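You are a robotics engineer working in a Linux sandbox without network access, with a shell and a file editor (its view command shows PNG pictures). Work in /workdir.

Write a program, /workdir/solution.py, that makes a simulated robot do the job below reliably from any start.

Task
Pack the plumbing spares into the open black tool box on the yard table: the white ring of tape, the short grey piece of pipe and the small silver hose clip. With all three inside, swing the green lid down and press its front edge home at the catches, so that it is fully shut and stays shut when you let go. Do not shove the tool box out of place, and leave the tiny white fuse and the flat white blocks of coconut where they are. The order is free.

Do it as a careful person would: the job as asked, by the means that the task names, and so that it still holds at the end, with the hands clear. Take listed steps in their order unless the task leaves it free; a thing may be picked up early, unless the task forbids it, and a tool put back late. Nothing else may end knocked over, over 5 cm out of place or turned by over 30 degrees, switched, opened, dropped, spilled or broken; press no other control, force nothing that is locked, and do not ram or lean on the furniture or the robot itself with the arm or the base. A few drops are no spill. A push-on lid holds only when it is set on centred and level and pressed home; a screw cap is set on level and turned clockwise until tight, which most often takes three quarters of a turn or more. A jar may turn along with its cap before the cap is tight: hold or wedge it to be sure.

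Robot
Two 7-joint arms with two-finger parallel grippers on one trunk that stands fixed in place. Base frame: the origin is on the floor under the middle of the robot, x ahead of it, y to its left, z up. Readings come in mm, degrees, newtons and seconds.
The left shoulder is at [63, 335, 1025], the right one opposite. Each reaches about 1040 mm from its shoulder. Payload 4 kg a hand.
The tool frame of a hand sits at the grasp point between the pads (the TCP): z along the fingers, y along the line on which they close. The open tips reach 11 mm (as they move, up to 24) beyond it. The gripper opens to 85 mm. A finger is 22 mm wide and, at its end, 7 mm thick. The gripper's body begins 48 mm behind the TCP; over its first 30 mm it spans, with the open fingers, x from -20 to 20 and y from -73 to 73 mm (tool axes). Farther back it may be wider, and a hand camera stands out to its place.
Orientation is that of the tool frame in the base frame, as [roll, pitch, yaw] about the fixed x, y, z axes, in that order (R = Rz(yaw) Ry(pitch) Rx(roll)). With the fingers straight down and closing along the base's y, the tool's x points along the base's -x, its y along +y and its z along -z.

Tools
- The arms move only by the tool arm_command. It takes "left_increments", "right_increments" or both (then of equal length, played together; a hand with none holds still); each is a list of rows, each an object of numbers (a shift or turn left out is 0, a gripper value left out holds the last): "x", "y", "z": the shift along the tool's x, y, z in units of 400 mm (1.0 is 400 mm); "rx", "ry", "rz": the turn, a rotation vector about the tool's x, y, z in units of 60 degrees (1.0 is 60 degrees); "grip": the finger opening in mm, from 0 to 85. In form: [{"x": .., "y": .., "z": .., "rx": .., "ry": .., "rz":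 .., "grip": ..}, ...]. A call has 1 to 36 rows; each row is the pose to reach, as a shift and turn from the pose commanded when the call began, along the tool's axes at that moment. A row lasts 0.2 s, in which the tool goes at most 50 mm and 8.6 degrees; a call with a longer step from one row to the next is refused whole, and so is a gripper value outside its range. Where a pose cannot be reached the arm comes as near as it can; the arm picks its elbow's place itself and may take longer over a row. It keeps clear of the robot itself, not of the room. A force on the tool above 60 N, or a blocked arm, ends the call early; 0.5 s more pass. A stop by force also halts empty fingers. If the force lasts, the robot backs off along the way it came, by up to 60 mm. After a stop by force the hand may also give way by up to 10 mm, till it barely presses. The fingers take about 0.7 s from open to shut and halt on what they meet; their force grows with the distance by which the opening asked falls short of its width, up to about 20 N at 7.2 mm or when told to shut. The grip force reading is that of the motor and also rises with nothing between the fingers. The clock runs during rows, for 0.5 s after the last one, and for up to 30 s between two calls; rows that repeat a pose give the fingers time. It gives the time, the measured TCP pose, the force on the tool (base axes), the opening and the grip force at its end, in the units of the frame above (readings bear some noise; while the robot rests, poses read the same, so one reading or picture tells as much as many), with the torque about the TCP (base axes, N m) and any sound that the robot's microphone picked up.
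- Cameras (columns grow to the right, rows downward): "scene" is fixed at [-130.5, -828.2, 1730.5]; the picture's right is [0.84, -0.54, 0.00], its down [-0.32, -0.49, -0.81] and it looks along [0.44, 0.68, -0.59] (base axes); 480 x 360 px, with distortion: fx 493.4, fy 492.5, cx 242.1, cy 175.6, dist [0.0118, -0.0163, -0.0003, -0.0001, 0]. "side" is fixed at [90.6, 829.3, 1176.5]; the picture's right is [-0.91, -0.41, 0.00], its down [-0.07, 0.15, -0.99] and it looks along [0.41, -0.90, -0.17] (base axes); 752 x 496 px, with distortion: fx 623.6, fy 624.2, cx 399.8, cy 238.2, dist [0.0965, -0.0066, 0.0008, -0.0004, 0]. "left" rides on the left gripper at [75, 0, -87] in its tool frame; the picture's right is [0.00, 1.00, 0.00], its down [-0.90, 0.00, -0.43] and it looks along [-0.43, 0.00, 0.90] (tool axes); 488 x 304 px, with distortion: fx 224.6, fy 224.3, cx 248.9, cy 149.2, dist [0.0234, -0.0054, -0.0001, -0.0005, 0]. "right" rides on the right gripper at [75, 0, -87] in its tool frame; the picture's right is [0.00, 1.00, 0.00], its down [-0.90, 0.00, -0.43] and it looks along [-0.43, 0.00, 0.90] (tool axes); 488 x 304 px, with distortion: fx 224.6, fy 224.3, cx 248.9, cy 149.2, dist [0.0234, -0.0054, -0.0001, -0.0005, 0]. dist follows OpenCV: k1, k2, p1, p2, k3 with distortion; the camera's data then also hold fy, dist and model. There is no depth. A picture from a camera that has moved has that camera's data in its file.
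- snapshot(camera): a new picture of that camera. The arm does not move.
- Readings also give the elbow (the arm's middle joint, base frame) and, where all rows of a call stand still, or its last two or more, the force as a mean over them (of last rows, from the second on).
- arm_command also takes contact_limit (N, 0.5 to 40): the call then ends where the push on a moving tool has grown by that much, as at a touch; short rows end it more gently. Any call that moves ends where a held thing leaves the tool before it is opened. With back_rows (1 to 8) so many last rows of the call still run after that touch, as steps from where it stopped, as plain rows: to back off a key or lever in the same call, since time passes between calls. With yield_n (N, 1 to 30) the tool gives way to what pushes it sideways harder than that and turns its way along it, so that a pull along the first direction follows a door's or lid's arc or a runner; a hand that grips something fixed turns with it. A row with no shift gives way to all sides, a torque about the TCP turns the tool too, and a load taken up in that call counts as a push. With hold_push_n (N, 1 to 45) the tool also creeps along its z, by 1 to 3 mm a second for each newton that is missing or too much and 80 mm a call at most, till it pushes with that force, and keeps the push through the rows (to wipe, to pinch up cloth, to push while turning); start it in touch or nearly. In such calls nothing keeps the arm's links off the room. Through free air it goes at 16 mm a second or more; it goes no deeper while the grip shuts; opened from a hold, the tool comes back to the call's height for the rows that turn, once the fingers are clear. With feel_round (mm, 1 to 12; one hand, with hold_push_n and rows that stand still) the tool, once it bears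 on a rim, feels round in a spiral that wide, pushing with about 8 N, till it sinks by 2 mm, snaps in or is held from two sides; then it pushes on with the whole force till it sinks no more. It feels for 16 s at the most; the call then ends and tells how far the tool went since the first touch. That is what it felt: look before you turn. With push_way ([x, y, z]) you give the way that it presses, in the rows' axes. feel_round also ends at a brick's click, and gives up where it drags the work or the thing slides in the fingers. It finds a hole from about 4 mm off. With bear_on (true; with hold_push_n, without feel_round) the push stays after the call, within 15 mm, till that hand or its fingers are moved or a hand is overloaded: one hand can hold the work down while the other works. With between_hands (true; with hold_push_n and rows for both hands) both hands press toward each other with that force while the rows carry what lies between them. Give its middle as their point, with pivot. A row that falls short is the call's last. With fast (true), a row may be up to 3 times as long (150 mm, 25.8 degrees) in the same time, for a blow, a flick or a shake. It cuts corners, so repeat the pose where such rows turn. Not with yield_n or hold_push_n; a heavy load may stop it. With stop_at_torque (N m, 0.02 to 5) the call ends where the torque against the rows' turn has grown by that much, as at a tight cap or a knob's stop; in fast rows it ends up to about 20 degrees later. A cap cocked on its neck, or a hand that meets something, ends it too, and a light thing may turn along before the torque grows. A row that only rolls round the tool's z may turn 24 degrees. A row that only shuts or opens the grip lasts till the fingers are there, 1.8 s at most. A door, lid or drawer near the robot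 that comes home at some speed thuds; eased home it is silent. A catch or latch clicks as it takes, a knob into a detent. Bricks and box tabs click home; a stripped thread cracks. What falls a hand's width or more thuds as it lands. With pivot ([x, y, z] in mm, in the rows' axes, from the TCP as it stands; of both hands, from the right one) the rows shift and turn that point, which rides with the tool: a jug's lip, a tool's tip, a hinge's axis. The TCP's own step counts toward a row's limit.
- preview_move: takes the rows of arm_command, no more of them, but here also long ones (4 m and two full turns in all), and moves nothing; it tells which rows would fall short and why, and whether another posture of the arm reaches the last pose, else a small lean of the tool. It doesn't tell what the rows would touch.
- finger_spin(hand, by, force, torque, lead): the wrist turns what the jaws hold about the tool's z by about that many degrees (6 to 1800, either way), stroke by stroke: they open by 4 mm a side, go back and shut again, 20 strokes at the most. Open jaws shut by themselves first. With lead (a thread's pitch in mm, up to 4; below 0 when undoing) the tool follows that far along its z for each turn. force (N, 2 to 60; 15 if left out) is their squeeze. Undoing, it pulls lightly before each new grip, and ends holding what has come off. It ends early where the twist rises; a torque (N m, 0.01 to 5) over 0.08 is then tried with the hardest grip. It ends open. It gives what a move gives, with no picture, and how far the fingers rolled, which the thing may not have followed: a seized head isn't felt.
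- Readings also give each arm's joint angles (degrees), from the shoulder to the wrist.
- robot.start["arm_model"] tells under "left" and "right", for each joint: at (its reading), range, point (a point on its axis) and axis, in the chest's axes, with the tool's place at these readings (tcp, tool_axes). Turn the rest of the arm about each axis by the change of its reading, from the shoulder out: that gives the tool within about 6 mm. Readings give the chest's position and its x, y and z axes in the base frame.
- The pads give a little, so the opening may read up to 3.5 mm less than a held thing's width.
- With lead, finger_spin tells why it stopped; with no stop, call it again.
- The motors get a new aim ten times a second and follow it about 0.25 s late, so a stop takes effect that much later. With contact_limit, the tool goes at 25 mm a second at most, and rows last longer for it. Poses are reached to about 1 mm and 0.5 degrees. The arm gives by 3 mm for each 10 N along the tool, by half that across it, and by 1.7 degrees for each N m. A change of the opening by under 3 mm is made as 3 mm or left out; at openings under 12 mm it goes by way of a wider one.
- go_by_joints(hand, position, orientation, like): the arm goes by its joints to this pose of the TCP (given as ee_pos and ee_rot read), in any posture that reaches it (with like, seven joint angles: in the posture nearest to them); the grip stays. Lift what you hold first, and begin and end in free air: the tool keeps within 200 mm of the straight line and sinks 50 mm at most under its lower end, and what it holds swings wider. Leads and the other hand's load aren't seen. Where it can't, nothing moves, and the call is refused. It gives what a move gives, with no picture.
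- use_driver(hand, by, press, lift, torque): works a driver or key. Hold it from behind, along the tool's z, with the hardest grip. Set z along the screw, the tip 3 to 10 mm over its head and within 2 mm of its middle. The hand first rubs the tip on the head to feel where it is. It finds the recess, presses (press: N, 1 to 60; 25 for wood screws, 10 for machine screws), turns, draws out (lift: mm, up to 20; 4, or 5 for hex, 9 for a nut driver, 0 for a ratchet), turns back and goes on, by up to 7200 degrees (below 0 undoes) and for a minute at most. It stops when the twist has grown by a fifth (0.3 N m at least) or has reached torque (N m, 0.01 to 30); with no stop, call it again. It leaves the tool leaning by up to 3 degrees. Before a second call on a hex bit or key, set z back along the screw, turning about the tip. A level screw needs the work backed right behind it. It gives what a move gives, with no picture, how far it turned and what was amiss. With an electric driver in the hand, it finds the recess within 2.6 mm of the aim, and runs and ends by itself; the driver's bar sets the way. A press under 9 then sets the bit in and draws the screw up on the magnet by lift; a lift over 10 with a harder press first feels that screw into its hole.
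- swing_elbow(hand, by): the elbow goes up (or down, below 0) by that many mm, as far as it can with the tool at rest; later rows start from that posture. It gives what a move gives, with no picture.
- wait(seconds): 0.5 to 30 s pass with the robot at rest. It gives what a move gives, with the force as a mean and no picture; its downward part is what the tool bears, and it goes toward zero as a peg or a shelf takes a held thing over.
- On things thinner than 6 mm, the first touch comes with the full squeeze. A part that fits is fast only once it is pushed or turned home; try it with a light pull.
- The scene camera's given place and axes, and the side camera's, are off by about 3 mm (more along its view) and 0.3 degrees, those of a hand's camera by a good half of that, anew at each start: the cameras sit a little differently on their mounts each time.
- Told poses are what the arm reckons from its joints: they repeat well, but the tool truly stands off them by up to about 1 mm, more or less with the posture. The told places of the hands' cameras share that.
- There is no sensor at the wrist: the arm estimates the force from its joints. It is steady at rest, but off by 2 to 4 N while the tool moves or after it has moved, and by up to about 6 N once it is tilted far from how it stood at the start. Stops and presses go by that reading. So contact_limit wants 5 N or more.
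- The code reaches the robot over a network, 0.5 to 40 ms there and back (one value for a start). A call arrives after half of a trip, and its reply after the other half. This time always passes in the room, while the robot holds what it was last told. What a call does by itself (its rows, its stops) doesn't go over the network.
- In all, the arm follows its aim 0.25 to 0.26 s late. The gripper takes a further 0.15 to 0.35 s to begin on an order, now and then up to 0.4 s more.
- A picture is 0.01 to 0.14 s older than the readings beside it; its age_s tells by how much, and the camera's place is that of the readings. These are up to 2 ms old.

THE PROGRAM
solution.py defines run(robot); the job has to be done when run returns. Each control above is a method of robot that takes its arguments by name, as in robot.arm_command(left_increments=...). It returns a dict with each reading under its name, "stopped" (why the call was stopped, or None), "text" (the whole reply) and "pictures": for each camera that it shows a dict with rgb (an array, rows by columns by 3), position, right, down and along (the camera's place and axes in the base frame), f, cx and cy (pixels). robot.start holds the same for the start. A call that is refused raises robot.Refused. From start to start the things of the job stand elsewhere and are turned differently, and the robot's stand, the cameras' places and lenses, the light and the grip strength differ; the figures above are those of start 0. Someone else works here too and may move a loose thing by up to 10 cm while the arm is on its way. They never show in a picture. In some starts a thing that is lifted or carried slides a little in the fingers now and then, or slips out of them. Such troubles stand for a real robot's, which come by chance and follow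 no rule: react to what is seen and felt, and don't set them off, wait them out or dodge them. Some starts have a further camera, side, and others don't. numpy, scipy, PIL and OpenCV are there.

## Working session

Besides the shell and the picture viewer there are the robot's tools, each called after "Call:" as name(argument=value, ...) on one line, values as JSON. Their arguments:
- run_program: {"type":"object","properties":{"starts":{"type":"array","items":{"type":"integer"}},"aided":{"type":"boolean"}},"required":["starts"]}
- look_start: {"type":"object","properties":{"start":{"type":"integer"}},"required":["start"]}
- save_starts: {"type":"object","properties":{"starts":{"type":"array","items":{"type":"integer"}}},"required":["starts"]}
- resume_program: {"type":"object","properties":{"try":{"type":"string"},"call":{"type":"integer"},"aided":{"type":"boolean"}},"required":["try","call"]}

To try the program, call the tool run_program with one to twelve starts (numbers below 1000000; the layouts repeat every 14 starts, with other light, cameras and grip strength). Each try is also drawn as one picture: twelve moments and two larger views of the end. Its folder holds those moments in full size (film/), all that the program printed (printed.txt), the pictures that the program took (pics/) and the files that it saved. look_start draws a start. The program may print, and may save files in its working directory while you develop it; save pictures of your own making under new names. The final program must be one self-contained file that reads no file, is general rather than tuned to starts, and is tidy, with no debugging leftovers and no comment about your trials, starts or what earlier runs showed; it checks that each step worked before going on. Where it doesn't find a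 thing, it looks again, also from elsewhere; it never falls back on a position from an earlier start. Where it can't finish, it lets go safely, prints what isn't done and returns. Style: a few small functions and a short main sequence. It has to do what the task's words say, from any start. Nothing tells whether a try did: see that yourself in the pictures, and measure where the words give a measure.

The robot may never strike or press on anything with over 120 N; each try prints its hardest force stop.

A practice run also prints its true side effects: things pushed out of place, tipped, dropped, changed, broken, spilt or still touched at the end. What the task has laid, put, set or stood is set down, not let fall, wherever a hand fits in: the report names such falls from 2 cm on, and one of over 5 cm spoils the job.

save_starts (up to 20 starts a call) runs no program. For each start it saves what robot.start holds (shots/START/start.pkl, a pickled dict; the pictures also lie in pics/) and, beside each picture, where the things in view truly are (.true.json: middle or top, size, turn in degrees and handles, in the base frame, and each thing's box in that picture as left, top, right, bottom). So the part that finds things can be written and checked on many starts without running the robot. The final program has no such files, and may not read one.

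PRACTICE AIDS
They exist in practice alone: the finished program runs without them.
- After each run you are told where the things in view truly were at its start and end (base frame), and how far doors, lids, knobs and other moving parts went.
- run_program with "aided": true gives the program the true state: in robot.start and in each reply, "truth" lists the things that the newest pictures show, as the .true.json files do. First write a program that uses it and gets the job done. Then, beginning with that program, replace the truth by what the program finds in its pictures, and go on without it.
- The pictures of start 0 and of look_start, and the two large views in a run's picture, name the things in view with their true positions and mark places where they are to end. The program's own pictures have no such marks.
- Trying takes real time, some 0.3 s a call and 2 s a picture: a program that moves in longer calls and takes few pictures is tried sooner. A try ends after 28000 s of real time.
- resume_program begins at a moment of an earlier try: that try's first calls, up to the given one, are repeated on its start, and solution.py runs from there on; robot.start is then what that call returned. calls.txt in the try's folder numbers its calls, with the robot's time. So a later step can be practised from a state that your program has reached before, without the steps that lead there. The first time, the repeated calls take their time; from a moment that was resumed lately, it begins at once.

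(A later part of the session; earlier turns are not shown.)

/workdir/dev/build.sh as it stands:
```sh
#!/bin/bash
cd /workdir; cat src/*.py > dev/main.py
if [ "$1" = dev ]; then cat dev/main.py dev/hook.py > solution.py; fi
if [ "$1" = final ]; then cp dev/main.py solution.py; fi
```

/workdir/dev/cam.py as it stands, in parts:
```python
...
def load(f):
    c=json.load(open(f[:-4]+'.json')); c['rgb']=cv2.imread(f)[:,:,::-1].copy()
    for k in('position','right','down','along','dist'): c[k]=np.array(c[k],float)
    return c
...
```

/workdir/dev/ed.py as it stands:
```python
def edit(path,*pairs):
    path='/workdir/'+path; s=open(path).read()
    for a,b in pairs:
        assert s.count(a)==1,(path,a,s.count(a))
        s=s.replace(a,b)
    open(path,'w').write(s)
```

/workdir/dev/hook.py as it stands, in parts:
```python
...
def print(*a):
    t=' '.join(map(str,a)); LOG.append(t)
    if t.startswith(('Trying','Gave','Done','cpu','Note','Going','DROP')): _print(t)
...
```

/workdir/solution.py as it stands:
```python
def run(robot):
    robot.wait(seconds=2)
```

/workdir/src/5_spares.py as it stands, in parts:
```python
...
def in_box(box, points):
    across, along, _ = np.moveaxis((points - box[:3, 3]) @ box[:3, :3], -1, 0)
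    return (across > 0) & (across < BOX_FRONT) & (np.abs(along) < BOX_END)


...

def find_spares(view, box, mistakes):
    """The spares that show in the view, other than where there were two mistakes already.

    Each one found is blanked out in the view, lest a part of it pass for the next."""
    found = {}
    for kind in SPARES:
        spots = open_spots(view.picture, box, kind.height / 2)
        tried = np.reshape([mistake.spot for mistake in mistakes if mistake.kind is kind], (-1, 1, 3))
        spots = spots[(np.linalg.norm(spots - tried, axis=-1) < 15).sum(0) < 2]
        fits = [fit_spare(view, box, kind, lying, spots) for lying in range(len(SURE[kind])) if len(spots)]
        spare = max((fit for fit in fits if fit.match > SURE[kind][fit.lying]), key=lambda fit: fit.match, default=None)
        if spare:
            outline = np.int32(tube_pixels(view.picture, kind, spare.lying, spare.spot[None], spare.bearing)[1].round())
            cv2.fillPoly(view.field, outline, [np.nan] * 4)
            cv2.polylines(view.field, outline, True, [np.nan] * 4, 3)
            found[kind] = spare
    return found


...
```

```bash
cd /workdir; cat src/7_*.py; cat dev/hook.py; cat dev/ed.py
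```

```text
# ---------------------------------------------------------------- the job

class Scene:
    """What is known of the box and the spares."""

    def __init__(self, place, pictures):
        self.place, self.pictures, self.height_known = place, pictures, False
        self.lids = [LID_OPEN]  # the angles at which the lid may stand
        self.spares, self.mistakes, self.risk = {}, [], None

    @property
    def box(self):
        return box_frames(self.place)

    @property
    def blocks(self):
        return room_blocks(self.box) + box_blocks(self.box, *self.lids)

    def refit(self, *pictures):
        self.pictures += pictures
        self.place = fit_box(self.pictures[-6:], self.place[None], (4, 2), self.height_known)[0]

    def note(self, view, sought=None):
        """Take note of the sought spare, and of others that show clearly. Returns the former, if it shows."""
        found = find_spares(view, self.box, self.mistakes)
        self.spares.update({kind: spare for kind, spare in found.items() if kind is sought or spare.match > 0.62})
        return found.get(sought)

    def clutter(self, but):
        others = [spare_points(spare) for spare in self.spares.values() if spare.kind is not but]
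        return np.concatenate([np.zeros((0, 3))] + others)

    def expect(self, kind, place):
        """Take a spare to be under the place, till it is seen."""
        self.spares[kind] = Spare(kind, resting(self.box, place[None])[0], 0, False, 0)

    def middle(self):
        return resting(self.box, self.place[None])[0]

    def table_front(self):
        """A spot on the table, well in front of the box."""
        near_side = carried(self.box, vector([0, BOX_FRONT], 0, 0))[:, 0].min()
        return vector(near_side - 140, self.place[1], table_height(self.box))


def attempt(step, *arguments):
    """What the step returns, or None if it runs into trouble."""
    try:
        return step(*arguments)
    except Trouble as trouble:
        print(f"Trying again: {trouble}.")
        return None


def look_at(driver, scene, target, reach):
    stroke = driver.plan(look_shape(target, reach, scene.blocks), scene.blocks, hand_spheres(85))
    driver.travel(stroke.joints[0], scene.blocks, hand_spheres(driver.width))
    driver.grip(85)
    return driver.view()


def find_box(driver):
    """Find the box from where the hands are, or else from further to the side; then measure it from near by."""
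    pictures = driver.robot.start["pictures"]
    for aside in (90, -180, None):
        place, match = search_box(list(pictures.values()))
        if match > 1.2:
            break
        if aside is None:
            raise Trouble("the open tool box was not found")
        driver.glide([shift(0, aside, 20) @ driver.tool])
        pictures = {camera: driver.picture(camera) for camera in ("scene", "right")}
    scene = Scene(place, [pictures[camera] for camera in ("left", "right") if camera in pictures])
    scene.refit(look_at(driver, scene, scene.middle(), 430).picture)
    view = look_at(driver, scene, scene.table_front(), 330)
    scene.refit(view.picture)
    scene.note(view)
    scene.risk = fall_risk(scene.pictures, scene.box, scene.table_front())
    return scene


def search(driver, scene, kind):
    """Look for a spare where it should be, then ever farther round. Returns it and the view that shows it."""
    first = scene.spares[kind].spot if kind in scene.spares else scene.table_front()
    targets = resting(scene.box, np.mgrid[340:830:120, -110:380:120].reshape(2, -1).T)
    for reach in (290, 230):
        for target in [first, *targets[np.argsort(np.linalg.norm(targets - first, axis=-1))]]:
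            view = attempt(look_at, driver, scene, target, reach)
            spare = view and scene.note(view, kind)
            if spare:
                return spare, view
        scene.mistakes.clear()
    raise Trouble(f"the {kind.name} was not found")


def plan_grasp(driver, scene, spare, view):
    """A grasp of the spare and the opening for it, with less room beside the fingers if need be."""
    clutter = np.r_[scene.clutter(but=spare.kind), white_points(view, spare.spot)]
    for room in (18, 10):
        opening = 2 * spare.kind.radius + room + 6 * (spare.kind is CLIP)
        hand = hand_spheres(opening)
        try:
            shape = shunning(*grasp_shape(spare, box_blocks(scene.box, LID_OPEN)), hand, clutter)
            return driver.plan(shape, scene.blocks, hand), opening
        except Trouble:
            continue
    raise Trouble(f"the {spare.kind.name} lies where the fingers cannot get at it")


def hover_over(driver, scene, spare, view):
    """Bring the open fingers over the spare. Returns the spare as seen from there, and the poses down to it."""
    for _ in range(3):
        stroke, opening = plan_grasp(driver, scene, spare, view)
        driver.grip(opening)
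        driver.travel(stroke.joints[-1], scene.blocks, hand_spheres(opening))
        planned, view = spare, driver.view()
        spare = scene.note(view, planned.kind) or seen_again(view, scene.box, planned)
        if not spare:
            break
        turned = abs(np.sin(np.radians(spare.bearing - planned.bearing)))
        if np.linalg.norm(spare.spot - planned.spot) < 7 and turned < 0.3:
            return spare, shift(*spare.spot - planned.spot) @ stroke.poses
    raise Trouble(f"the {planned.kind.name} is not where it seemed to be")


def pick_up(driver, scene, spare, view):
    """Go down to the spare, feel for the ground beside it, grip it and lift it. Returns the pose of the grasp."""
    spare, poses = hover_over(driver, scene, spare, view)
    kind = spare.kind
    try:
        bumped = driver.glide(poses[:1:-1], stride=10, contact_limit=10)
        seen = seen_again(driver.view(), scene.box, spare)
        if bumped or not seen or np.linalg.norm(seen.spot - spare.spot) > 6:
            raise Trouble(f"the {kind.name} is no longer under the fingers")
        poses = shift(*seen.spot - spare.spot) @ poses
        touched = driver.glide([poses[1], poses[0], shift(0, 0, -24) @ poses[0]], stride=2, contact_limit=6)
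        shorter = (tip_reach(2 * kind.radius) - tip_reach(driver.opening)) * -poses[0, 2, 2]
        higher = driver.tool[2, 3] - (poses[0, 2, 3] - TIP_GAP - shorter)
        if not touched or higher > 7.5:
            raise Trouble(f"the fingers did not reach the ground beside the {kind.name}")
        poses = shift(0, 0, higher) @ poses
        driver.glide(poses[:1])
        driver.grip(0)
        narrowest = 4 if in_box(scene.box, spare.spot) else 2 * kind.radius - 6
        if not narrowest < driver.width < 2 * kind.radius + 13:
            driver.grip(2 * kind.radius + 18)
            raise Trouble(f"the fingers missed the {kind.name}")
        if not scene.height_known:
            scene.place[2], scene.height_known = scene.place[2] + higher, True
    finally:
        driver.rise_along(poses)
    return poses[0]


def put_in_box(driver, scene, kind, grasp):
    """Carry the held spare, low and over the table, into the box, and let go once it bears on the floor."""
    box, opening = scene.box, 2 * kind.radius + 18
    hand = hand_spheres(opening)
    laden = np.r_[hand, [(0, 0, 12, kind.radius + 6, 15)]]
    shape = shunning(*set_down_shape(box, kind, grasp, scene.risk), laden + (0, 0, 0, 8, 0), scene.clutter(but=kind))
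    stroke = driver.plan(shape, scene.blocks, hand)

    def risk(tools):
        tipped = (1 - tools[..., 2, :3] @ grasp[2, :3]) * ~in_box(box, tools[..., :3, 3])
        return scene.risk(tools[..., :3, 3]) + 15 * tipped.mean(-1)

    if driver.holding:
        driver.travel(stroke.joints[-1], scene.blocks, laden, risk)
    try:
        if not driver.holding or driver.glide(stroke.poses[-2:0:-1]):
            raise Trouble(f"the {kind.name} did not get down into the box")
        stopped = driver.glide([stroke.poses[0], shift(0, 0, -20) @ stroke.poses[0]], stride=2.5, contact_limit=6)
        if "blocked" in str(stopped):
            raise Trouble(f"the arm was blocked before the {kind.name} was down")
        driver.glide([shift(0, 0, 1) @ driver.tool])
        driver.grip(opening)
        scene.expect(kind, driver.tool[:3, 3])
    finally:
        if in_box(box, driver.tool[:3, 3]):
            driver.rise_along(stroke.poses)


def pack(driver, scene, kind):
    """Put a spare into the box and see that it is there. One that slips is found and picked up again."""
    grasp, set_down, tries_in_box = None, False, 0
    for _ in range(14):
        if not driver.holding:
            spare, view = search(driver, scene, kind)
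            if grasp is not None and in_box(scene.box, spare.spot):
                tries_in_box += 1
                if set_down or tries_in_box > 4:
                    scene.pictures.append(view.picture)
                    return set_down
        try:
            if not driver.holding:
                set_down, grasp = False, pick_up(driver, scene, spare, view)
            put_in_box(driver, scene, kind, grasp)
            set_down = True
        except Trouble as trouble:
            print(f"Trying again: {trouble}.")
            driver.call("wait", seconds=2)
            if driver.opening == 0 and not driver.holding:
                scene.expect(kind, driver.tool[:3, 3])
            elif spare.match < 0.6 and (grasp is None or not in_box(scene.box, spare.spot)):
                scene.mistakes.append(spare)
    raise Trouble(f"the {kind.name} could not be brought into the box")


def swing_lid(driver, scene, margin):
    """Take the lid's end between the open fingers and lower it."""
    scene.refit()
    planned, hand = scene.box, hand_spheres(FORK)
    blocks = room_blocks(planned) + box_blocks(planned)
    stroke = driver.plan(swing_shape(planned), blocks, hand + (0, 0, 0, margin, 0), entry=0)
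    driver.grip(FORK)
    driver.travel(stroke.joints[0], scene.blocks, hand)
    scene.refit(driver.picture())
    poses = scene.box @ np.linalg.inv(planned) @ stroke.poses
    if driver.glide(poses[:4], stride=8, contact_limit=8):
        driver.glide(poses[:1])
        raise Trouble("the fingers met something on their way round the lid")
    driver.glide(poses[4:-2], stride=12)
    driver.glide([shift(*(poses[-1] - poses[-3])[:3, 3]) @ driver.tool], stride=4)
    scene.lids = [LID_OPEN, LID_DOWN]


def lid_is_down(driver, scene):
    """Look down on the box, to see how its lid stands and to measure its place anew."""
    scene.pictures = [look_at(driver, scene, scene.middle(), 430).picture]
    fits = {angle: fit_box(scene.pictures, scene.place[None], (8, 4, 2), True, angle) for angle in (LID_OPEN, LID_DOWN)}
    angle = max(fits, key=lambda angle: fits[angle][1])
    scene.place, scene.lids = fits[angle][0], [angle]
    return angle == LID_DOWN


def lower_lid(driver, scene):
    for margin in (0, 3, 5, 1, 0):
        if scene.lids == [LID_OPEN]:
            attempt(swing_lid, driver, scene, margin)
        if attempt(lid_is_down, driver, scene):
            return
    raise Trouble("the lid did not come down")


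def press_catch(driver, scene, along, force):
    """Press the lid's front edge down over a catch. Returns whether it ended as low as a shut lid."""
    hand = hand_spheres(0)
    blocks = room_blocks(scene.box) + box_blocks(scene.box, 0)
    stroke = driver.plan(press_shape(scene.box, along), blocks, hand)
    driver.travel(stroke.joints[-1], scene.blocks, hand)
    driver.glide(stroke.poses[-2:0:-1])
    touched = driver.glide([shift(0, 0, -20 - force) @ stroke.poses[0]], stride=2.5, contact_limit=force)
    low = driver.tool[2, 3] < stroke.poses[0, 2, 3]
    driver.rise_along(stroke.poses)
    return touched and low


def shut_lid(driver, scene):
    driver.sounds = ""
    lower_lid(driver, scene)
    driver.grip(0)
    right = -np.sign(scene.box[1, 1]) * CATCH
    for force in (14, 26, 38):
        pressed = [attempt(press_catch, driver, scene, along, force) for along in (right, -right)]
        if all(pressed) and "click" in driver.sounds:
            return
    raise Trouble("the catches did not take")


def let_go(driver):
    """Lower whatever is held till it bears on something, and open the fingers."""
    if driver.holding:
        above = driver.tool
        driver.glide([shift(0, 0, -400) @ above], stride=10, contact_limit=7)
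        driver.grip(min(driver.width + 12, 85))
        driver.glide([above])


def run(robot):
    driver = Driver(robot)
    to_do = [f"packing the {kind.name}" for kind in SPARES] + ["shutting the lid"]
    try:
        driver.park_left_arm()
        scene = find_box(driver)
        for kind in SPARES:
            try:
                if not pack(driver, scene, kind):
                    print(f"Note: the {kind.name} fell into the box and could not be picked up again.")
                to_do.remove(f"packing the {kind.name}")
            except Trouble as trouble:
                let_go(driver)
                print(f"Going on, though {trouble}.")
        if len(to_do) > 1:
            raise Trouble("not all spares are in the box")
        shut_lid(driver, scene)
        driver.glide([shift(-40, 0, 60) @ driver.tool])
        print("Done: all three spares are in the box, and its lid is latched.")
    except (Trouble, robot.Refused) as trouble:
        let_go(driver)
        print(f"Gave up, as {trouble}. Not done: {', '.join(to_do)}.")

# ---- dev hook
import sys,time; sys.path.insert(0,'/workdir/dev')
from rec import Rec
np.set_printoptions(precision=1,suppress=True,linewidth=200)
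NAME={TAPE:'tape roll',PIPE:'pipe socket',CLIP:'hose clip'}
R=None
_print=print; LOG=[]
def print(*a):
    t=' '.join(map(str,a)); LOG.append(t)
    if t.startswith(('Trying','Gave','Done','cpu','Note','Going','DROP')): _print(t)
import rec; rec.print=print
def tbox():
    if 'tool box lid' not in R.truth or 'tool box' not in R.truth: return None
    L=R.truth['tool box lid']; ax=unit(np.array(L['axis'])); yaw=np.radians(R.truth['tool box']['yaw']); ax=unit(ax-np.array([np.cos(yaw),np.sin(yaw),0]))
    f=np.cross(Z,ax); return pose(np.column_stack([f,np.cross(Z,f),Z]),L['pivot'])
def boxerr(b):
    t=tbox()
    if t is None: return b[:3,3]
    d=np.linalg.inv(t)@b; return np.r_[d[:3,3],np.degrees(np.arctan2(d[1,0],d[0,0]))]
def wrap(owner,name,after):
    f=owner[name] if isinstance(owner,dict) else getattr(owner,name)
    def g(*a,**k):
        t=time.process_time(); r=f(*a,**k); after(r,time.process_time()-t,*a,**k); return r
    if isinstance(owner,dict): owner[name]=g
    else: setattr(owner,name,g)
def sp(s):
    t=R.truth.get(NAME[s.kind]); e=''
    if t:
        c=np.array(t['centre'])
        if s.kind is CLIP: a=np.radians(t['yaw']); c[:2]-=3.3*np.array([np.cos(a),np.sin(a)])
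        e=' e%.0f'%np.linalg.norm((c-s.spot)[:2])
    return '%s%s %.2f (%.0f,%.0f)%s'%(s.kind.name[0],'L'*int(s.lying),s.match,*s.spot[:2],e)
G=globals()
wrap(G,'search_box',lambda r,t,*a:print('search_box %.2f'%r[1],boxerr(box_frames(r[0]))))
wrap(Scene,'refit',lambda r,t,s,*a:print('[%d] refit'%R.n,boxerr(s.box)))
wrap(G,'find_spares',lambda r,t,*a:print('[%d]   see'%R.n,' | '.join(sp(s) for s in r.values())))
wrap(G,'fit_spare',lambda r,t,v,b,k,l,s:len(s)==49 and print('[%d]   low'%R.n,sp(r)))
wrap(G,'plan_stroke',lambda r,t,*a,**k:(r.cost>5 or t>15) and print('    plan cost %.1f %.0fs n%d'%(r.cost,t,len(r.poses))))
wrap(G,'pick_up',lambda r,t,d,s,*a:print('[%d] picked w'%R.n,d.width,'z %.1f'%table_height(s.box),'tilt %.0f'%np.degrees(np.arccos(-r[2,2]))))
wrap(G,'fit_box',lambda r,t,p,s,sp,*a:len(a)==2 and print('  lid match',a[1],'%.2f'%r[1],R.truth.get('tool box lid',{}).get('now'),boxerr(box_frames(r[0]))))
wrap(G,'press_catch',lambda r,t,d,s,a,f:print('[%d] pressed'%R.n,f,bool(r),d.sounds))
INJECT=int(open('/workdir/dev/inject').read()); IR=None; left={}; fuse=[None]; cur=[None]
_call=Driver.call
def call(self,name,**a):
    r=_call(self,name,**a)
    if fuse[0] is not None and self.holding and name!='wait' and not r:
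        fuse[0]-=1
        if fuse[0]<0 and self.tool[2,3]>790:
            fuse[0]=None; left[cur[0]]-=1
            _call(self,'arm_command',right_increments=[{'grip':min(85.,self.width+25)}]); _call(self,'arm_command',right_increments=[{'grip':0.}])
            print('DROP',cur[0].name,self.tool[:3,3]); return 'the held thing left the tool'
    return r
Driver.call=call
def armed(r,t,d,s,spare,v):
    cur[0]=spare.kind; fuse[0]=int(IR.choice([0,1,1,2,2,3,5])) if left.setdefault(spare.kind,INJECT)>0 else None
wrap(G,'pick_up',armed)
_run=run
def run(robot):
    global R,IR
    IR=np.random.default_rng(int(robot.start['right_ee_pos'][2]*10+robot.start['pictures']['scene']['f']*100))
    R=Rec(robot,verbose=False); t=time.process_time()
    try: _run(R)
    finally: R.save(); print('cpu %.0f s, robot %.0f s'%(time.process_time()-t,[r for n,k,r in R.log if 'time' in r][-1]['time'])); open('dev.txt','w').write('\n'.join(LOG)+'\n')
def edit(path,*pairs):
    path='/workdir/'+path; s=open(path).read()
    for a,b in pairs:
        assert s.count(a)==1,(path,a,s.count(a))
        s=s.replace(a,b)
    open(path,'w').write(s)
```

```bash
cd /workdir/dev; python - <<'E'
from ed import edit
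edit('src/5_spares.py',
('''def find_spares(view, box, mistakes):
    """The spares that show in the view, other than where there were two mistakes already.

    Each one found is blanked out in the view, lest a part of it pass for the next."""''',
'''def find_spares(view, box, mistakes, packed):
    """The spares that show in the view, other than where there were two mistakes already.

    Packed ones are looked for in the box alone. Each one found is blanked out in the view,
    lest a part of it pass for the next."""'''),
('''        spots = spots[(np.linalg.norm(spots - tried, axis=-1) < 15).sum(0) < 2]
''','''        untried = (np.linalg.norm(spots - tried, axis=-1) < 15).sum(0) < 2
        spots = spots[untried & (in_box(box, spots) | (kind not in packed))]
'''))
edit('src/7_job.py',
('self.spares, self.mistakes, self.risk = {}, [], None','self.spares, self.packed, self.mistakes, self.risk = {}, [], [], None'),
('find_spares(view, self.box, self.mistakes)','find_spares(view, self.box, self.mistakes, self.packed)'),
('''                to_do.remove(f"packing the {kind.name}")
''','''                scene.packed.append(kind)
                to_do.remove(f"packing the {kind.name}")
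'''))
E
grep -n "find_spares" *.py | grep -v "^main" | head; echo 0 > inject; bash build.sh final; cd ..; python -c "
import ast,sys; s=open('solution.py').read(); ast.parse(s); print(len(s.splitlines()), max(map(len,s.splitlines())))"; python -m pyflakes solution.py 2>&1 | head; ls runs | tail -3
```

```text
hook.py:37:wrap(G,'find_spares',lambda r,t,*a:print('[%d]   see'%R.n,' | '.join(sp(s) for s in r.values())))
t_see.py:10:    box=true_box(x['s']%14); v=hand_view(p,x['width']); t0=time.time(); f=find_spares(v,box,[]); dt=time.time()-t0
1096 120
python3.13: No module named pyflakes
027_start16
028_start75
029_start75
```

Call:
run_program(starts=[300,301,302,303,304,305,306])

```text
start 300: the program ran to its end; ended at 262 s after 142 calls; force stops 0; side effects: none; picture: runs/030_start300/film.png
truly, at the start (base frame, mm): tape roll middle [387.0, 59.0, 726.0], turned -70.0 degrees; tool box middle [645.0, 132.0, 781.0], turned -93.0 degrees; pipe socket middle [363.0, 141.0, 735.0], turned 86.0 degrees; hose clip middle [455.0, 90.0, 724.0], turned -151.0 degrees; tool box lid middle [819.0, 121.0, 937.0], turned to 105.0 degrees (shut 0.0, open 105.0); grating roller middle [605.0, 500.0, 905.0], turned to 0.0 degrees (shut 0.0, open 360.0); coconut piece middle [400.0, 280.0, 728.0], turned -167.0 degrees; coconut piece middle [400.0, 210.0, 728.0], turned 167.0 degrees
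truly, at the end (base frame, mm): tape roll middle [673.0, 92.0, 730.0], turned -85.0 degrees; tool box middle [644.0, 131.0, 781.0], turned -93.0 degrees; pipe socket middle [617.0, 39.0, 739.0], turned 18.0 degrees; hose clip middle [632.0, 139.0, 728.0], turned 106.0 degrees; tool box lid middle [643.0, 131.0, 887.0], turned to -0.0 degrees (shut 0.0, open 105.0); grating roller middle [605.0, 500.0, 905.0], turned to 0.0 degrees (shut 0.0, open 360.0); coconut piece middle [480.0, 210.0, 728.0], turned -164.0 degrees; coconut piece middle [480.0, 280.0, 728.0], turned -173.0 degrees; coconut piece middle [400.0, 210.0, 728.0], turned 167.0 degrees; coconut piece middle [400.0, 280.0, 728.0], turned -167.0 degrees; cartridge fuse middle [370.0, 380.0, 725.0], turned 180.0 degrees; coconut bowl middle [588.0, 500.0, 768.0], turned 180.0 degrees
truly, parts that move: tool box lid turns from 0 (shut) to 105 (open) degrees: 105 at the start, -0 to 105 on the way, -0 at the end; grating roller turns from 0 (shut) to 360 (open) degrees: 0 at the start, 0 to 0 on the way, 0 at the end; grater switch turns from 0 (shut) to 50 (open) degrees: -0 at the start, -0 to -0 on the way, -0 at the end
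Done: all three spares are in the box, and its lid is latched.

start 301: the program ran to its end; ended at 327 s after 149 calls; force stops 0; side effects: none; picture: runs/030_start301/film.png
truly, at the start (base frame, mm): tape roll middle [337.0, 88.0, 726.0], turned 85.0 degrees; tool box middle [689.0, 130.0, 781.0], turned 94.0 degrees; pipe socket middle [515.0, 137.0, 735.0], turned 99.0 degrees; hose clip middle [477.0, -96.0, 724.0], turned -165.0 degrees; tool box lid middle [515.0, 119.0, 937.0], turned to 105.0 degrees (shut 0.0, open 105.0); grating roller middle [605.0, 450.0, 905.0], turned to 0.0 degrees (shut 0.0, open 360.0); coconut piece middle [400.0, 272.0, 728.0], turned -167.0 degrees; coconut piece middle [400.0, 202.0, 728.0], turned 167.0 degrees
truly, at the end (base frame, mm): tape roll middle [697.0, 27.0, 730.0], turned 13.0 degrees; tool box middle [689.0, 129.0, 781.0], turned 93.0 degrees; pipe socket middle [749.0, 76.0, 739.0], turned 134.0 degrees; hose clip middle [683.0, 105.0, 728.0], turned -91.0 degrees; tool box lid middle [690.0, 129.0, 887.0], turned to -0.0 degrees (shut 0.0, open 105.0); grating roller middle [605.0, 450.0, 905.0], turned to 0.0 degrees (shut 0.0, open 360.0); coconut bowl middle [588.0, 450.0, 768.0], turned 180.0 degrees; coconut piece middle [480.0, 202.0, 728.0], turned -164.0 degrees; coconut piece middle [480.0, 272.0, 728.0], turned -173.0 degrees
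truly, parts that move: tool box lid turns from 0 (shut) to 105 (open) degrees: 105 at the start, -0 to 105 on the way, -0 at the end; grating roller turns from 0 (shut) to 360 (open) degrees: 0 at the start, 0 to 0 on the way, 0 at the end; grater switch turns from 0 (shut) to 50 (open) degrees: -0 at the start, -0 to -0 on the way, -0 at the end
Done: all three spares are in the box, and its lid is latched.

start 302: the program ran to its end; ended at 701 s after 313 calls; force stops 0; side effects: none; picture: runs/030_start302/film.png
truly, at the start (base frame, mm): tape roll middle [408.0, -61.0, 726.0], turned 47.0 degrees; tool box middle [794.0, 5.0, 781.0], turned 100.0 degrees; pipe socket middle [594.0, -130.0, 735.0], turned 152.0 degrees; hose clip middle [412.0, -164.0, 724.0], turned 92.0 degrees; tool box lid middle [622.0, -25.0, 937.0], turned to 105.0 degrees (shut 0.0, open 105.0)
truly, at the end (base frame, mm): tape roll middle [804.0, -59.0, 730.0], turned -119.0 degrees; tool box middle [794.0, 1.0, 781.0], turned 99.0 degrees; pipe socket middle [792.0, -1.0, 737.0], turned -70.0 degrees; hose clip middle [864.0, -31.0, 728.0], turned 42.0 degrees; tool box lid middle [795.0, 1.0, 887.0], turned to -0.0 degrees (shut 0.0, open 105.0); coconut piece middle [561.0, 150.0, 728.0], turned -173.0 degrees; coconut piece middle [561.0, 80.0, 728.0], turned -164.0 degrees; coconut bowl middle [638.0, 400.0, 768.0], turned 180.0 degrees
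truly, parts that move: tool box lid turns from 0 (shut) to 105 (open) degrees: 105 at the start, -0 to 105 on the way, -0 at the end
Trying again: the arm was stopped on its way: stopped (right hand): the held thing left the tool; the commanded pose is now the measured one.
Trying again: the pipe is no longer under the fingers.
Trying again: the arm was stopped on its way: stopped (right hand): the held thing left the tool; the commanded pose is now the measured one.
Trying again: the fingers did not reach the ground beside the pipe.
Trying again: the fingers did not reach the ground beside the pipe.
Trying again: the fingers did not reach the ground beside the pipe.
Trying again: the fingers did not reach the ground beside the pipe.
Trying again: the fingers did not reach the ground beside the pipe.
Trying again: the fingers did not reach the ground beside the pipe.
Done: all three spares are in the box, and its lid is latched.

start 303: the program ran to its end; ended at 346 s after 173 calls; force stops 0; side effects: none; picture: runs/030_start303/film.png
truly, at the start (base frame, mm): tape roll middle [338.0, -59.0, 726.0], turned -151.0 degrees; tool box middle [757.0, 178.0, 781.0], turned 80.0 degrees; pipe socket middle [333.0, 21.0, 735.0], turned 111.0 degrees; hose clip middle [335.0, 99.0, 724.0], turned -21.0 degrees; tool box lid middle [585.0, 209.0, 937.0], turned to 105.0 degrees (shut 0.0, open 105.0)
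truly, at the end (base frame, mm): tape roll middle [745.0, 88.0, 730.0], turned 150.0 degrees; tool box middle [757.0, 177.0, 781.0], turned 79.0 degrees; pipe socket middle [752.0, 154.0, 739.0], turned 2.0 degrees; hose clip middle [805.0, 84.0, 728.0], turned -163.0 degrees; tool box lid middle [758.0, 177.0, 887.0], turned to -0.0 degrees (shut 0.0, open 105.0); grating roller middle [605.0, 500.0, 905.0], turned to 0.0 degrees (shut 0.0, open 360.0); coconut piece middle [511.0, 250.0, 728.0], turned -173.0 degrees; coconut bowl middle [588.0, 500.0, 768.0], turned -180.0 degrees
truly, parts that move: tool box lid turns from 0 (shut) to 105 (open) degrees: 105 at the start, -0 to 105 on the way, -0 at the end; grating roller turns from 0 (shut) to 360 (open) degrees: 0 at the start, 0 to 0 on the way, 0 at the end; grater switch turns from 0 (shut) to 50 (open) degrees: -0 at the start, -0 to -0 on the way, -0 at the end
Done: all three spares are in the box, and its lid is latched.

start 304: the program ran to its end; ended at 286 s after 143 calls; force stops 0; side effects: none; picture: runs/030_start304/film.png
truly, at the start (base frame, mm): tape roll middle [559.0, 46.0, 726.0], turned -23.0 degrees; tool box middle [720.0, 202.0, 781.0], turned -90.0 degrees; pipe socket middle [499.0, 13.0, 735.0], turned 84.0 degrees; hose clip middle [495.0, -39.0, 724.0], turned -17.0 degrees; tool box lid middle [895.0, 202.0, 937.0], turned to 105.0 degrees (shut 0.0, open 105.0)
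truly, at the end (base frame, mm): tape roll middle [721.0, 116.0, 730.0], turned -49.0 degrees; tool box middle [719.0, 201.0, 781.0], turned -90.0 degrees; pipe socket middle [732.0, 186.0, 739.0], turned 0.0 degrees; hose clip middle [775.0, 138.0, 728.0], turned -136.0 degrees; tool box lid middle [718.0, 201.0, 887.0], turned to -0.0 degrees (shut 0.0, open 105.0); coconut piece middle [530.0, 322.0, 728.0], turned -173.0 degrees; coconut piece middle [530.0, 252.0, 728.0], turned -164.0 degrees; coconut piece middle [450.0, 322.0, 728.0], turned -167.0 degrees; coconut bowl middle [638.0, 500.0, 768.0], turned 180.0 degrees; coconut piece middle [450.0, 252.0, 728.0], turned 167.0 degrees; cartridge fuse middle [420.0, 422.0, 725.0], turned 180.0 degrees; grater switch middle [581.0, 645.0, 806.0], turned to -0.0 degrees (shut 0.0, open 50.0)
truly, parts that move: tool box lid turns from 0 (shut) to 105 (open) degrees: 105 at the start, -0 to 105 on the way, -0 at the end; grater switch turns from 0 (shut) to 50 (open) degrees: -0 at the start, -0 to -0 on the way, -0 at the end
Done: all three spares are in the box, and its lid is latched.

start 305: the program ran to its end; ended at 258 s after 138 calls; force stops 0; side effects: none; picture: runs/030_start305/film.png
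truly, at the start (base frame, mm): tape roll middle [438.0, -82.0, 726.0], turned 175.0 degrees; tool box middle [637.0, 64.0, 781.0], turned -103.0 degrees; pipe socket middle [374.0, -36.0, 735.0], turned 102.0 degrees; hose clip middle [383.0, 16.0, 724.0], turned -137.0 degrees; tool box lid middle [807.0, 25.0, 937.0], turned to 105.0 degrees (shut 0.0, open 105.0); grating roller middle [605.0, 450.0, 905.0], turned to 0.0 degrees (shut 0.0, open 360.0); coconut piece middle [419.0, 200.0, 728.0], turned -173.0 degrees; coconut piece middle [339.0, 200.0, 728.0], turned -167.0 degrees
truly, at the end (base frame, mm): tape roll middle [656.0, 41.0, 730.0], turned 175.0 degrees; tool box middle [637.0, 63.0, 781.0], turned -103.0 degrees; pipe socket middle [629.0, 99.0, 739.0], turned 12.0 degrees; hose clip middle [677.0, 100.0, 728.0], turned -159.0 degrees; tool box lid middle [636.0, 64.0, 887.0], turned to -0.0 degrees (shut 0.0, open 105.0); grating roller middle [605.0, 450.0, 905.0], turned to 0.0 degrees (shut 0.0, open 360.0); coconut piece middle [419.0, 200.0, 728.0], turned -173.0 degrees; coconut piece middle [419.0, 130.0, 728.0], turned -164.0 degrees; coconut piece middle [339.0, 200.0, 728.0], turned -167.0 degrees; coconut piece middle [339.0, 130.0, 728.0], turned 167.0 degrees; coconut bowl middle [588.0, 450.0, 768.0], turned 180.0 degrees; cartridge fuse middle [309.0, 300.0, 725.0], turned 180.0 degrees
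truly, parts that move: tool box lid turns from 0 (shut) to 105 (open) degrees: 105 at the start, -0 to 105 on the way, -0 at the end; grating roller turns from 0 (shut) to 360 (open) degrees: 0 at the start, 0 to 0 on the way, 0 at the end; grater switch turns from 0 (shut) to 50 (open) degrees: -0 at the start, -0 to -0 on the way, -0 at the end
Done: all three spares are in the box, and its lid is latched.

start 306: the program ran to its end; ended at 285 s after 143 calls; force stops 0; side effects: none; picture: runs/030_start306/film.png
truly, at the start (base frame, mm): tape roll middle [357.0, 164.0, 726.0], turned 40.0 degrees; tool box middle [684.0, 143.0, 781.0], turned -90.0 degrees; pipe socket middle [476.0, -3.0, 735.0], turned -156.0 degrees; hose clip middle [468.0, 130.0, 724.0], turned -52.0 degrees; tool box lid middle [859.0, 142.0, 937.0], turned to 105.0 degrees (shut 0.0, open 105.0)
truly, at the end (base frame, mm): tape roll middle [676.0, 99.0, 730.0], turned -27.0 degrees; tool box middle [684.0, 141.0, 781.0], turned -90.0 degrees; pipe socket middle [707.0, 156.0, 739.0], turned 82.0 degrees; hose clip middle [738.0, 99.0, 728.0], turned -140.0 degrees; tool box lid middle [683.0, 141.0, 887.0], turned to -0.0 degrees (shut 0.0, open 105.0); grating roller middle [605.0, 500.0, 905.0], turned to 0.0 degrees (shut 0.0, open 360.0); coconut piece middle [480.0, 238.0, 728.0], turned -164.0 degrees; coconut piece middle [480.0, 308.0, 728.0], turned -173.0 degrees; coconut piece middle [400.0, 238.0, 728.0], turned 167.0 degrees; coconut piece middle [400.0, 308.0, 728.0], turned -167.0 degrees; coconut bowl middle [588.0, 500.0, 768.0], turned 180.0 degrees; cartridge fuse middle [370.0, 408.0, 725.0], turned 180.0 degrees
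truly, parts that move: tool box lid turns from 0 (shut) to 105 (open) degrees: 105 at the start, -0 to 105 on the way, -0 at the end; grating roller turns from 0 (shut) to 360 (open) degrees: 0 at the start, 0 to 0 on the way, 0 at the end; grater switch turns from 0 (shut) to 50 (open) degrees: -0 at the start, -0 to -0 on the way, -0 at the end
Done: all three spares are in the box, and its lid is latched.
```

View /workdir/runs/030_start302/film.png

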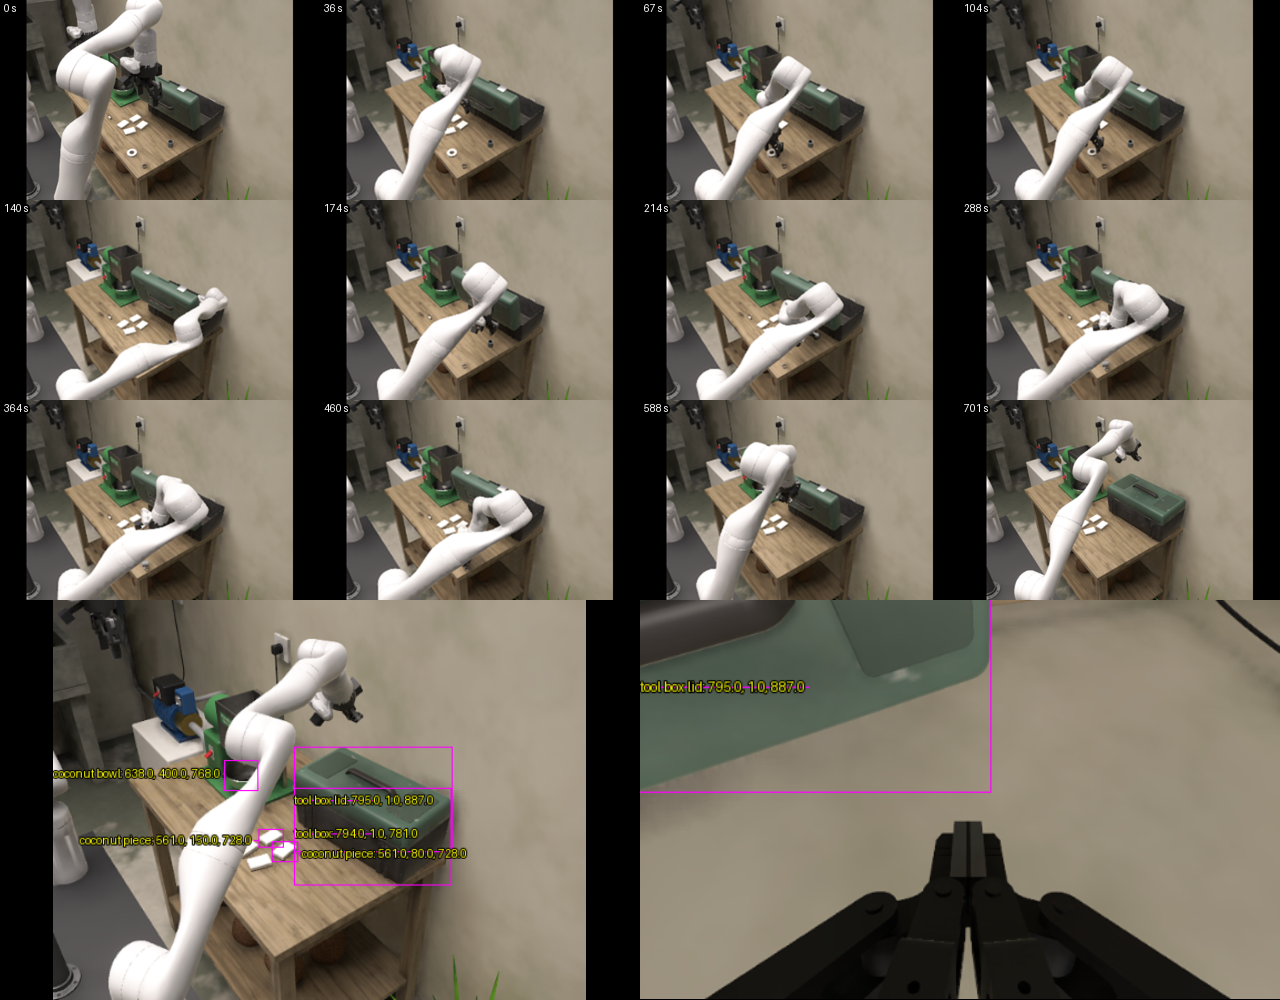

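```bash
cd /workdir/runs/030_start302; ls; ls pics | wc -l; ls pics | grep png | tr '\n' ' '; sed -n '55,260p' calls.txt | cut -c1-150 | awk 'NR<=210' | head -60
```

```text
calls.txt
film
film.png
pics
printed.txt
solution.py
100
000_left.png 000_right.png 000_scene.png 000_side.png 007_right.png 013_right.png 019_right.png 025_right.png 031_right.png 038_right.png 041_right.png 056_right.png 063_right.png 066_right.png 091_right.png 097_right.png 104_right.png 106_right.png 115_right.png 122_right.png 125_right.png 140_right.png 145_right.png 152_right.png 154_right.png 164_right.png 171_right.png 173_right.png 183_right.png 190_right.png 192_right.png 202_right.png 209_right.png 211_right.png 220_right.png 227_right.png 229_right.png 239_right.png 245_right.png 248_right.png 257_right.png 264_right.png 266_right.png 286_right.png 292_right.png 298_right.png 300_right.png 320_right.png 328_right.png 338_right.png 55 109.0 s arm_command
56 109.8 s arm_command
57 111.7 s arm_command
58 113.7 s arm_command
59 124.4 s go_by_joints
60 127.0 s go_by_joints
61 130.5 s go_by_joints
62 132.0 s go_by_joints
63 135.1 s arm_command
64 138.9 s arm_command
65 139.6 s arm_command
66 141.0 s arm_command
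67 144.3 s arm_command
68 147.7 s go_by_joints
69 150.1 s go_by_joints
70 152.5 s go_by_joints
71 154.8 s go_by_joints
72 155.9 s arm_command
73 156.0 s snapshot
74 160.9 s go_by_joints
75 163.4 s go_by_joints
76 164.6 s go_by_joints
77 166.0 s go_by_joints
78 166.1 s snapshot
79 169.7 s arm_command
80 171.4 s go_by_joints
81 172.5 s go_by_joints
82 173.6 s go_by_joints
83 174.7 s go_by_joints
84 174.7 s snapshot
85 180.0 s arm_command
86 180.0 s snapshot
87 181.8 s arm_command
88 184.3 s wait
89 186.4 s go_by_joints
90 187.5 s go_by_joints
91 188.6 s go_by_joints
92 189.6 s go_by_joints
93 191.0 s arm_command
94 191.0 s snapshot
95 201.3 s arm_command
96 203.6 s go_by_joints
97 205.1 s go_by_joints
98 206.7 s go_by_joints
99 208.3 s go_by_joints
100 208.3 s snapshot
101 213.9 s arm_command
102 213.9 s snapshot
103 219.5 s arm_command
104 220.2 s arm_command
105 221.9 s arm_command
106 224.0 s arm_command
107 243.3 s go_by_joints
108 245.1 s go_by_joints
109 247.6 s wait
110 250.1 s go_by_joints
111 251.7 s go_by_joints
112 253.3 s go_by_joints
113 254.8 s go_by_joints
114 256.3 s arm_command
```

```bash
cd /workdir/runs/030_start302; python - <<'E'
import cv2,numpy as np,json
names='091 097 104 106 115 122 125 140 145 152 154 164 171 173 183 190 192 202 209 211 229 248 264 266'.split()
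ims=[]
for n in names:
    im=cv2.imread(f'pics/{n}_right.png'); j=json.load(open(f'pics/{n}_right.json'))
    cv2.putText(im,n+' '+str(np.round(j['position']).astype(int)),(5,18),0,0.6,(0,255,255),2); ims.append(cv2.resize(im,(390,243)))
cv2.imwrite('/workdir/view/m302.png',np.vstack([np.hstack(ims[i:i+4]) for i in range(0,24,4)]))
E
cat pics/154_right.json; sed -n '114,260p' calls.txt | awk '{printf "%s:%s:%s ",$1,$2,substr($4,1,4)}'
```

```text
{"position": [381.3, -130.7, 873.9], "right": [0.5722, 0.8202, -0.0018], "down": [0.802, -0.5591, 0.2102], "along": [0.1714, -0.1216, -0.9776], "f": 224.6, "cx": 248.9, "cy": 149.2, "fy": 224.3, "dist": [0.0234, -0.0054, -0.0001, -0.0005, 0], "model": "radial", "age_s": 0.03}114:256.3:arm_ 115:256.4:snap 116:259.4:go_b 117:260.3:go_b 118:261.1:go_b 119:262.0:go_b 120:262.1:snap 121:272.9:arm_ 122:274.6:go_b 123:275.7:go_b 124:276.8:go_b 125:277.9:go_b 126:277.9:snap 127:282.9:arm_ 128:282.9:snap 129:286.4:arm_ 130:288.4:arm_ 131:290.9:wait 132:292.9:go_b 133:294.0:go_b 134:295.2:go_b 135:296.3:go_b 136:297.6:arm_ 137:297.7:snap 138:308.3:arm_ 139:310.0:go_b 140:311.1:go_b 141:312.2:go_b 142:313.3:go_b 143:313.4:snap 144:318.3:arm_ 145:318.4:snap 146:321.8:arm_ 147:323.8:arm_ 148:326.3:wait 149:328.2:go_b 150:329.4:go_b 151:330.4:go_b 152:331.6:go_b 153:332.9:arm_ 154:332.9:snap 155:343.3:arm_ 156:344.9:go_b 157:346.1:go_b 158:347.4:go_b 159:348.6:go_b 160:348.6:snap 161:353.7:arm_ 162:353.7:snap 163:357.4:arm_ 164:359.3:arm_ 165:361.8:wait 166:363.8:go_b 167:365.0:go_b 168:366.1:go_b 169:367.3:go_b 170:368.6:arm_ 171:368.7:snap 172:379.1:arm_ 173:380.7:go_b 174:381.8:go_b 175:382.9:go_b 176:384.0:go_b 177:384.1:snap 178:389.1:arm_ 179:389.1:snap 180:392.6:arm_ 181:394.6:arm_ 182:397.1:wait 183:399.0:go_b 184:400.0:go_b 185:401.2:go_b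 186:402.2:go_b 187:403.6:arm_ 188:403.6:snap 189:413.9:arm_ 190:415.6:go_b 191:416.7:go_b 192:417.9:go_b 193:419.0:go_b 194:419.0:snap 195:423.9:arm_ 196:423.9:snap 197:427.3:arm_ 198:429.3:arm_ 199:431.8:wait 200:433.9:go_b 201:435.0:go_b 202:436.1:go_b 203:437.2:go_b 204:438.6:arm_ 205:438.6:snap 206:449.6:arm_ 207:451.4:go_b 208:452.6:go_b 209:453.8:go_b 210:454.9:go_b 211:454.9:snap 212:460.0:arm_ 213:460.0:snap 214:463.3:arm_ 215:465.3:arm_ 216:467.8:wait 217:469.9:go_b 218:471.0:go_b 219:472.2:go_b 220:473.3:go_b 221:474.7:arm_ 222:474.7:snap 223:485.4:arm_ 224:487.3:go_b 225:488.5:go_b 226:489.7:go_b 227:490.9:go_b 228:490.9:snap 229:495.9:arm_ 230:495.9:snap 231:500.2:arm_ 232:501.0:arm_ 233:502.4:arm_ 234:504.3:arm_ 235:517.4:go_b 236:519.4:go_b 237:521.8:go_b 238:523.6:go_b 239:526.6:arm_ 240:530.3:arm_ 241:531.0:arm_ 242:532.2:arm_ 243:535.5:arm_ 244:537.8:go_b 245:539.0:go_b 246:540.3:go_b 247:541.5:go_b 248:542.9:arm_ 249:542.9:snap 250:546.1:go_b 251:547.8:go_b 252:549.5:go_b 253:551.3:go_b 254:551.3:snap 255:553.3:arm_ 256:555.7:go_b 257:557.6:go_b 258:559.4:go_b 259:561.3:go_b 260:561.3:snap 
```

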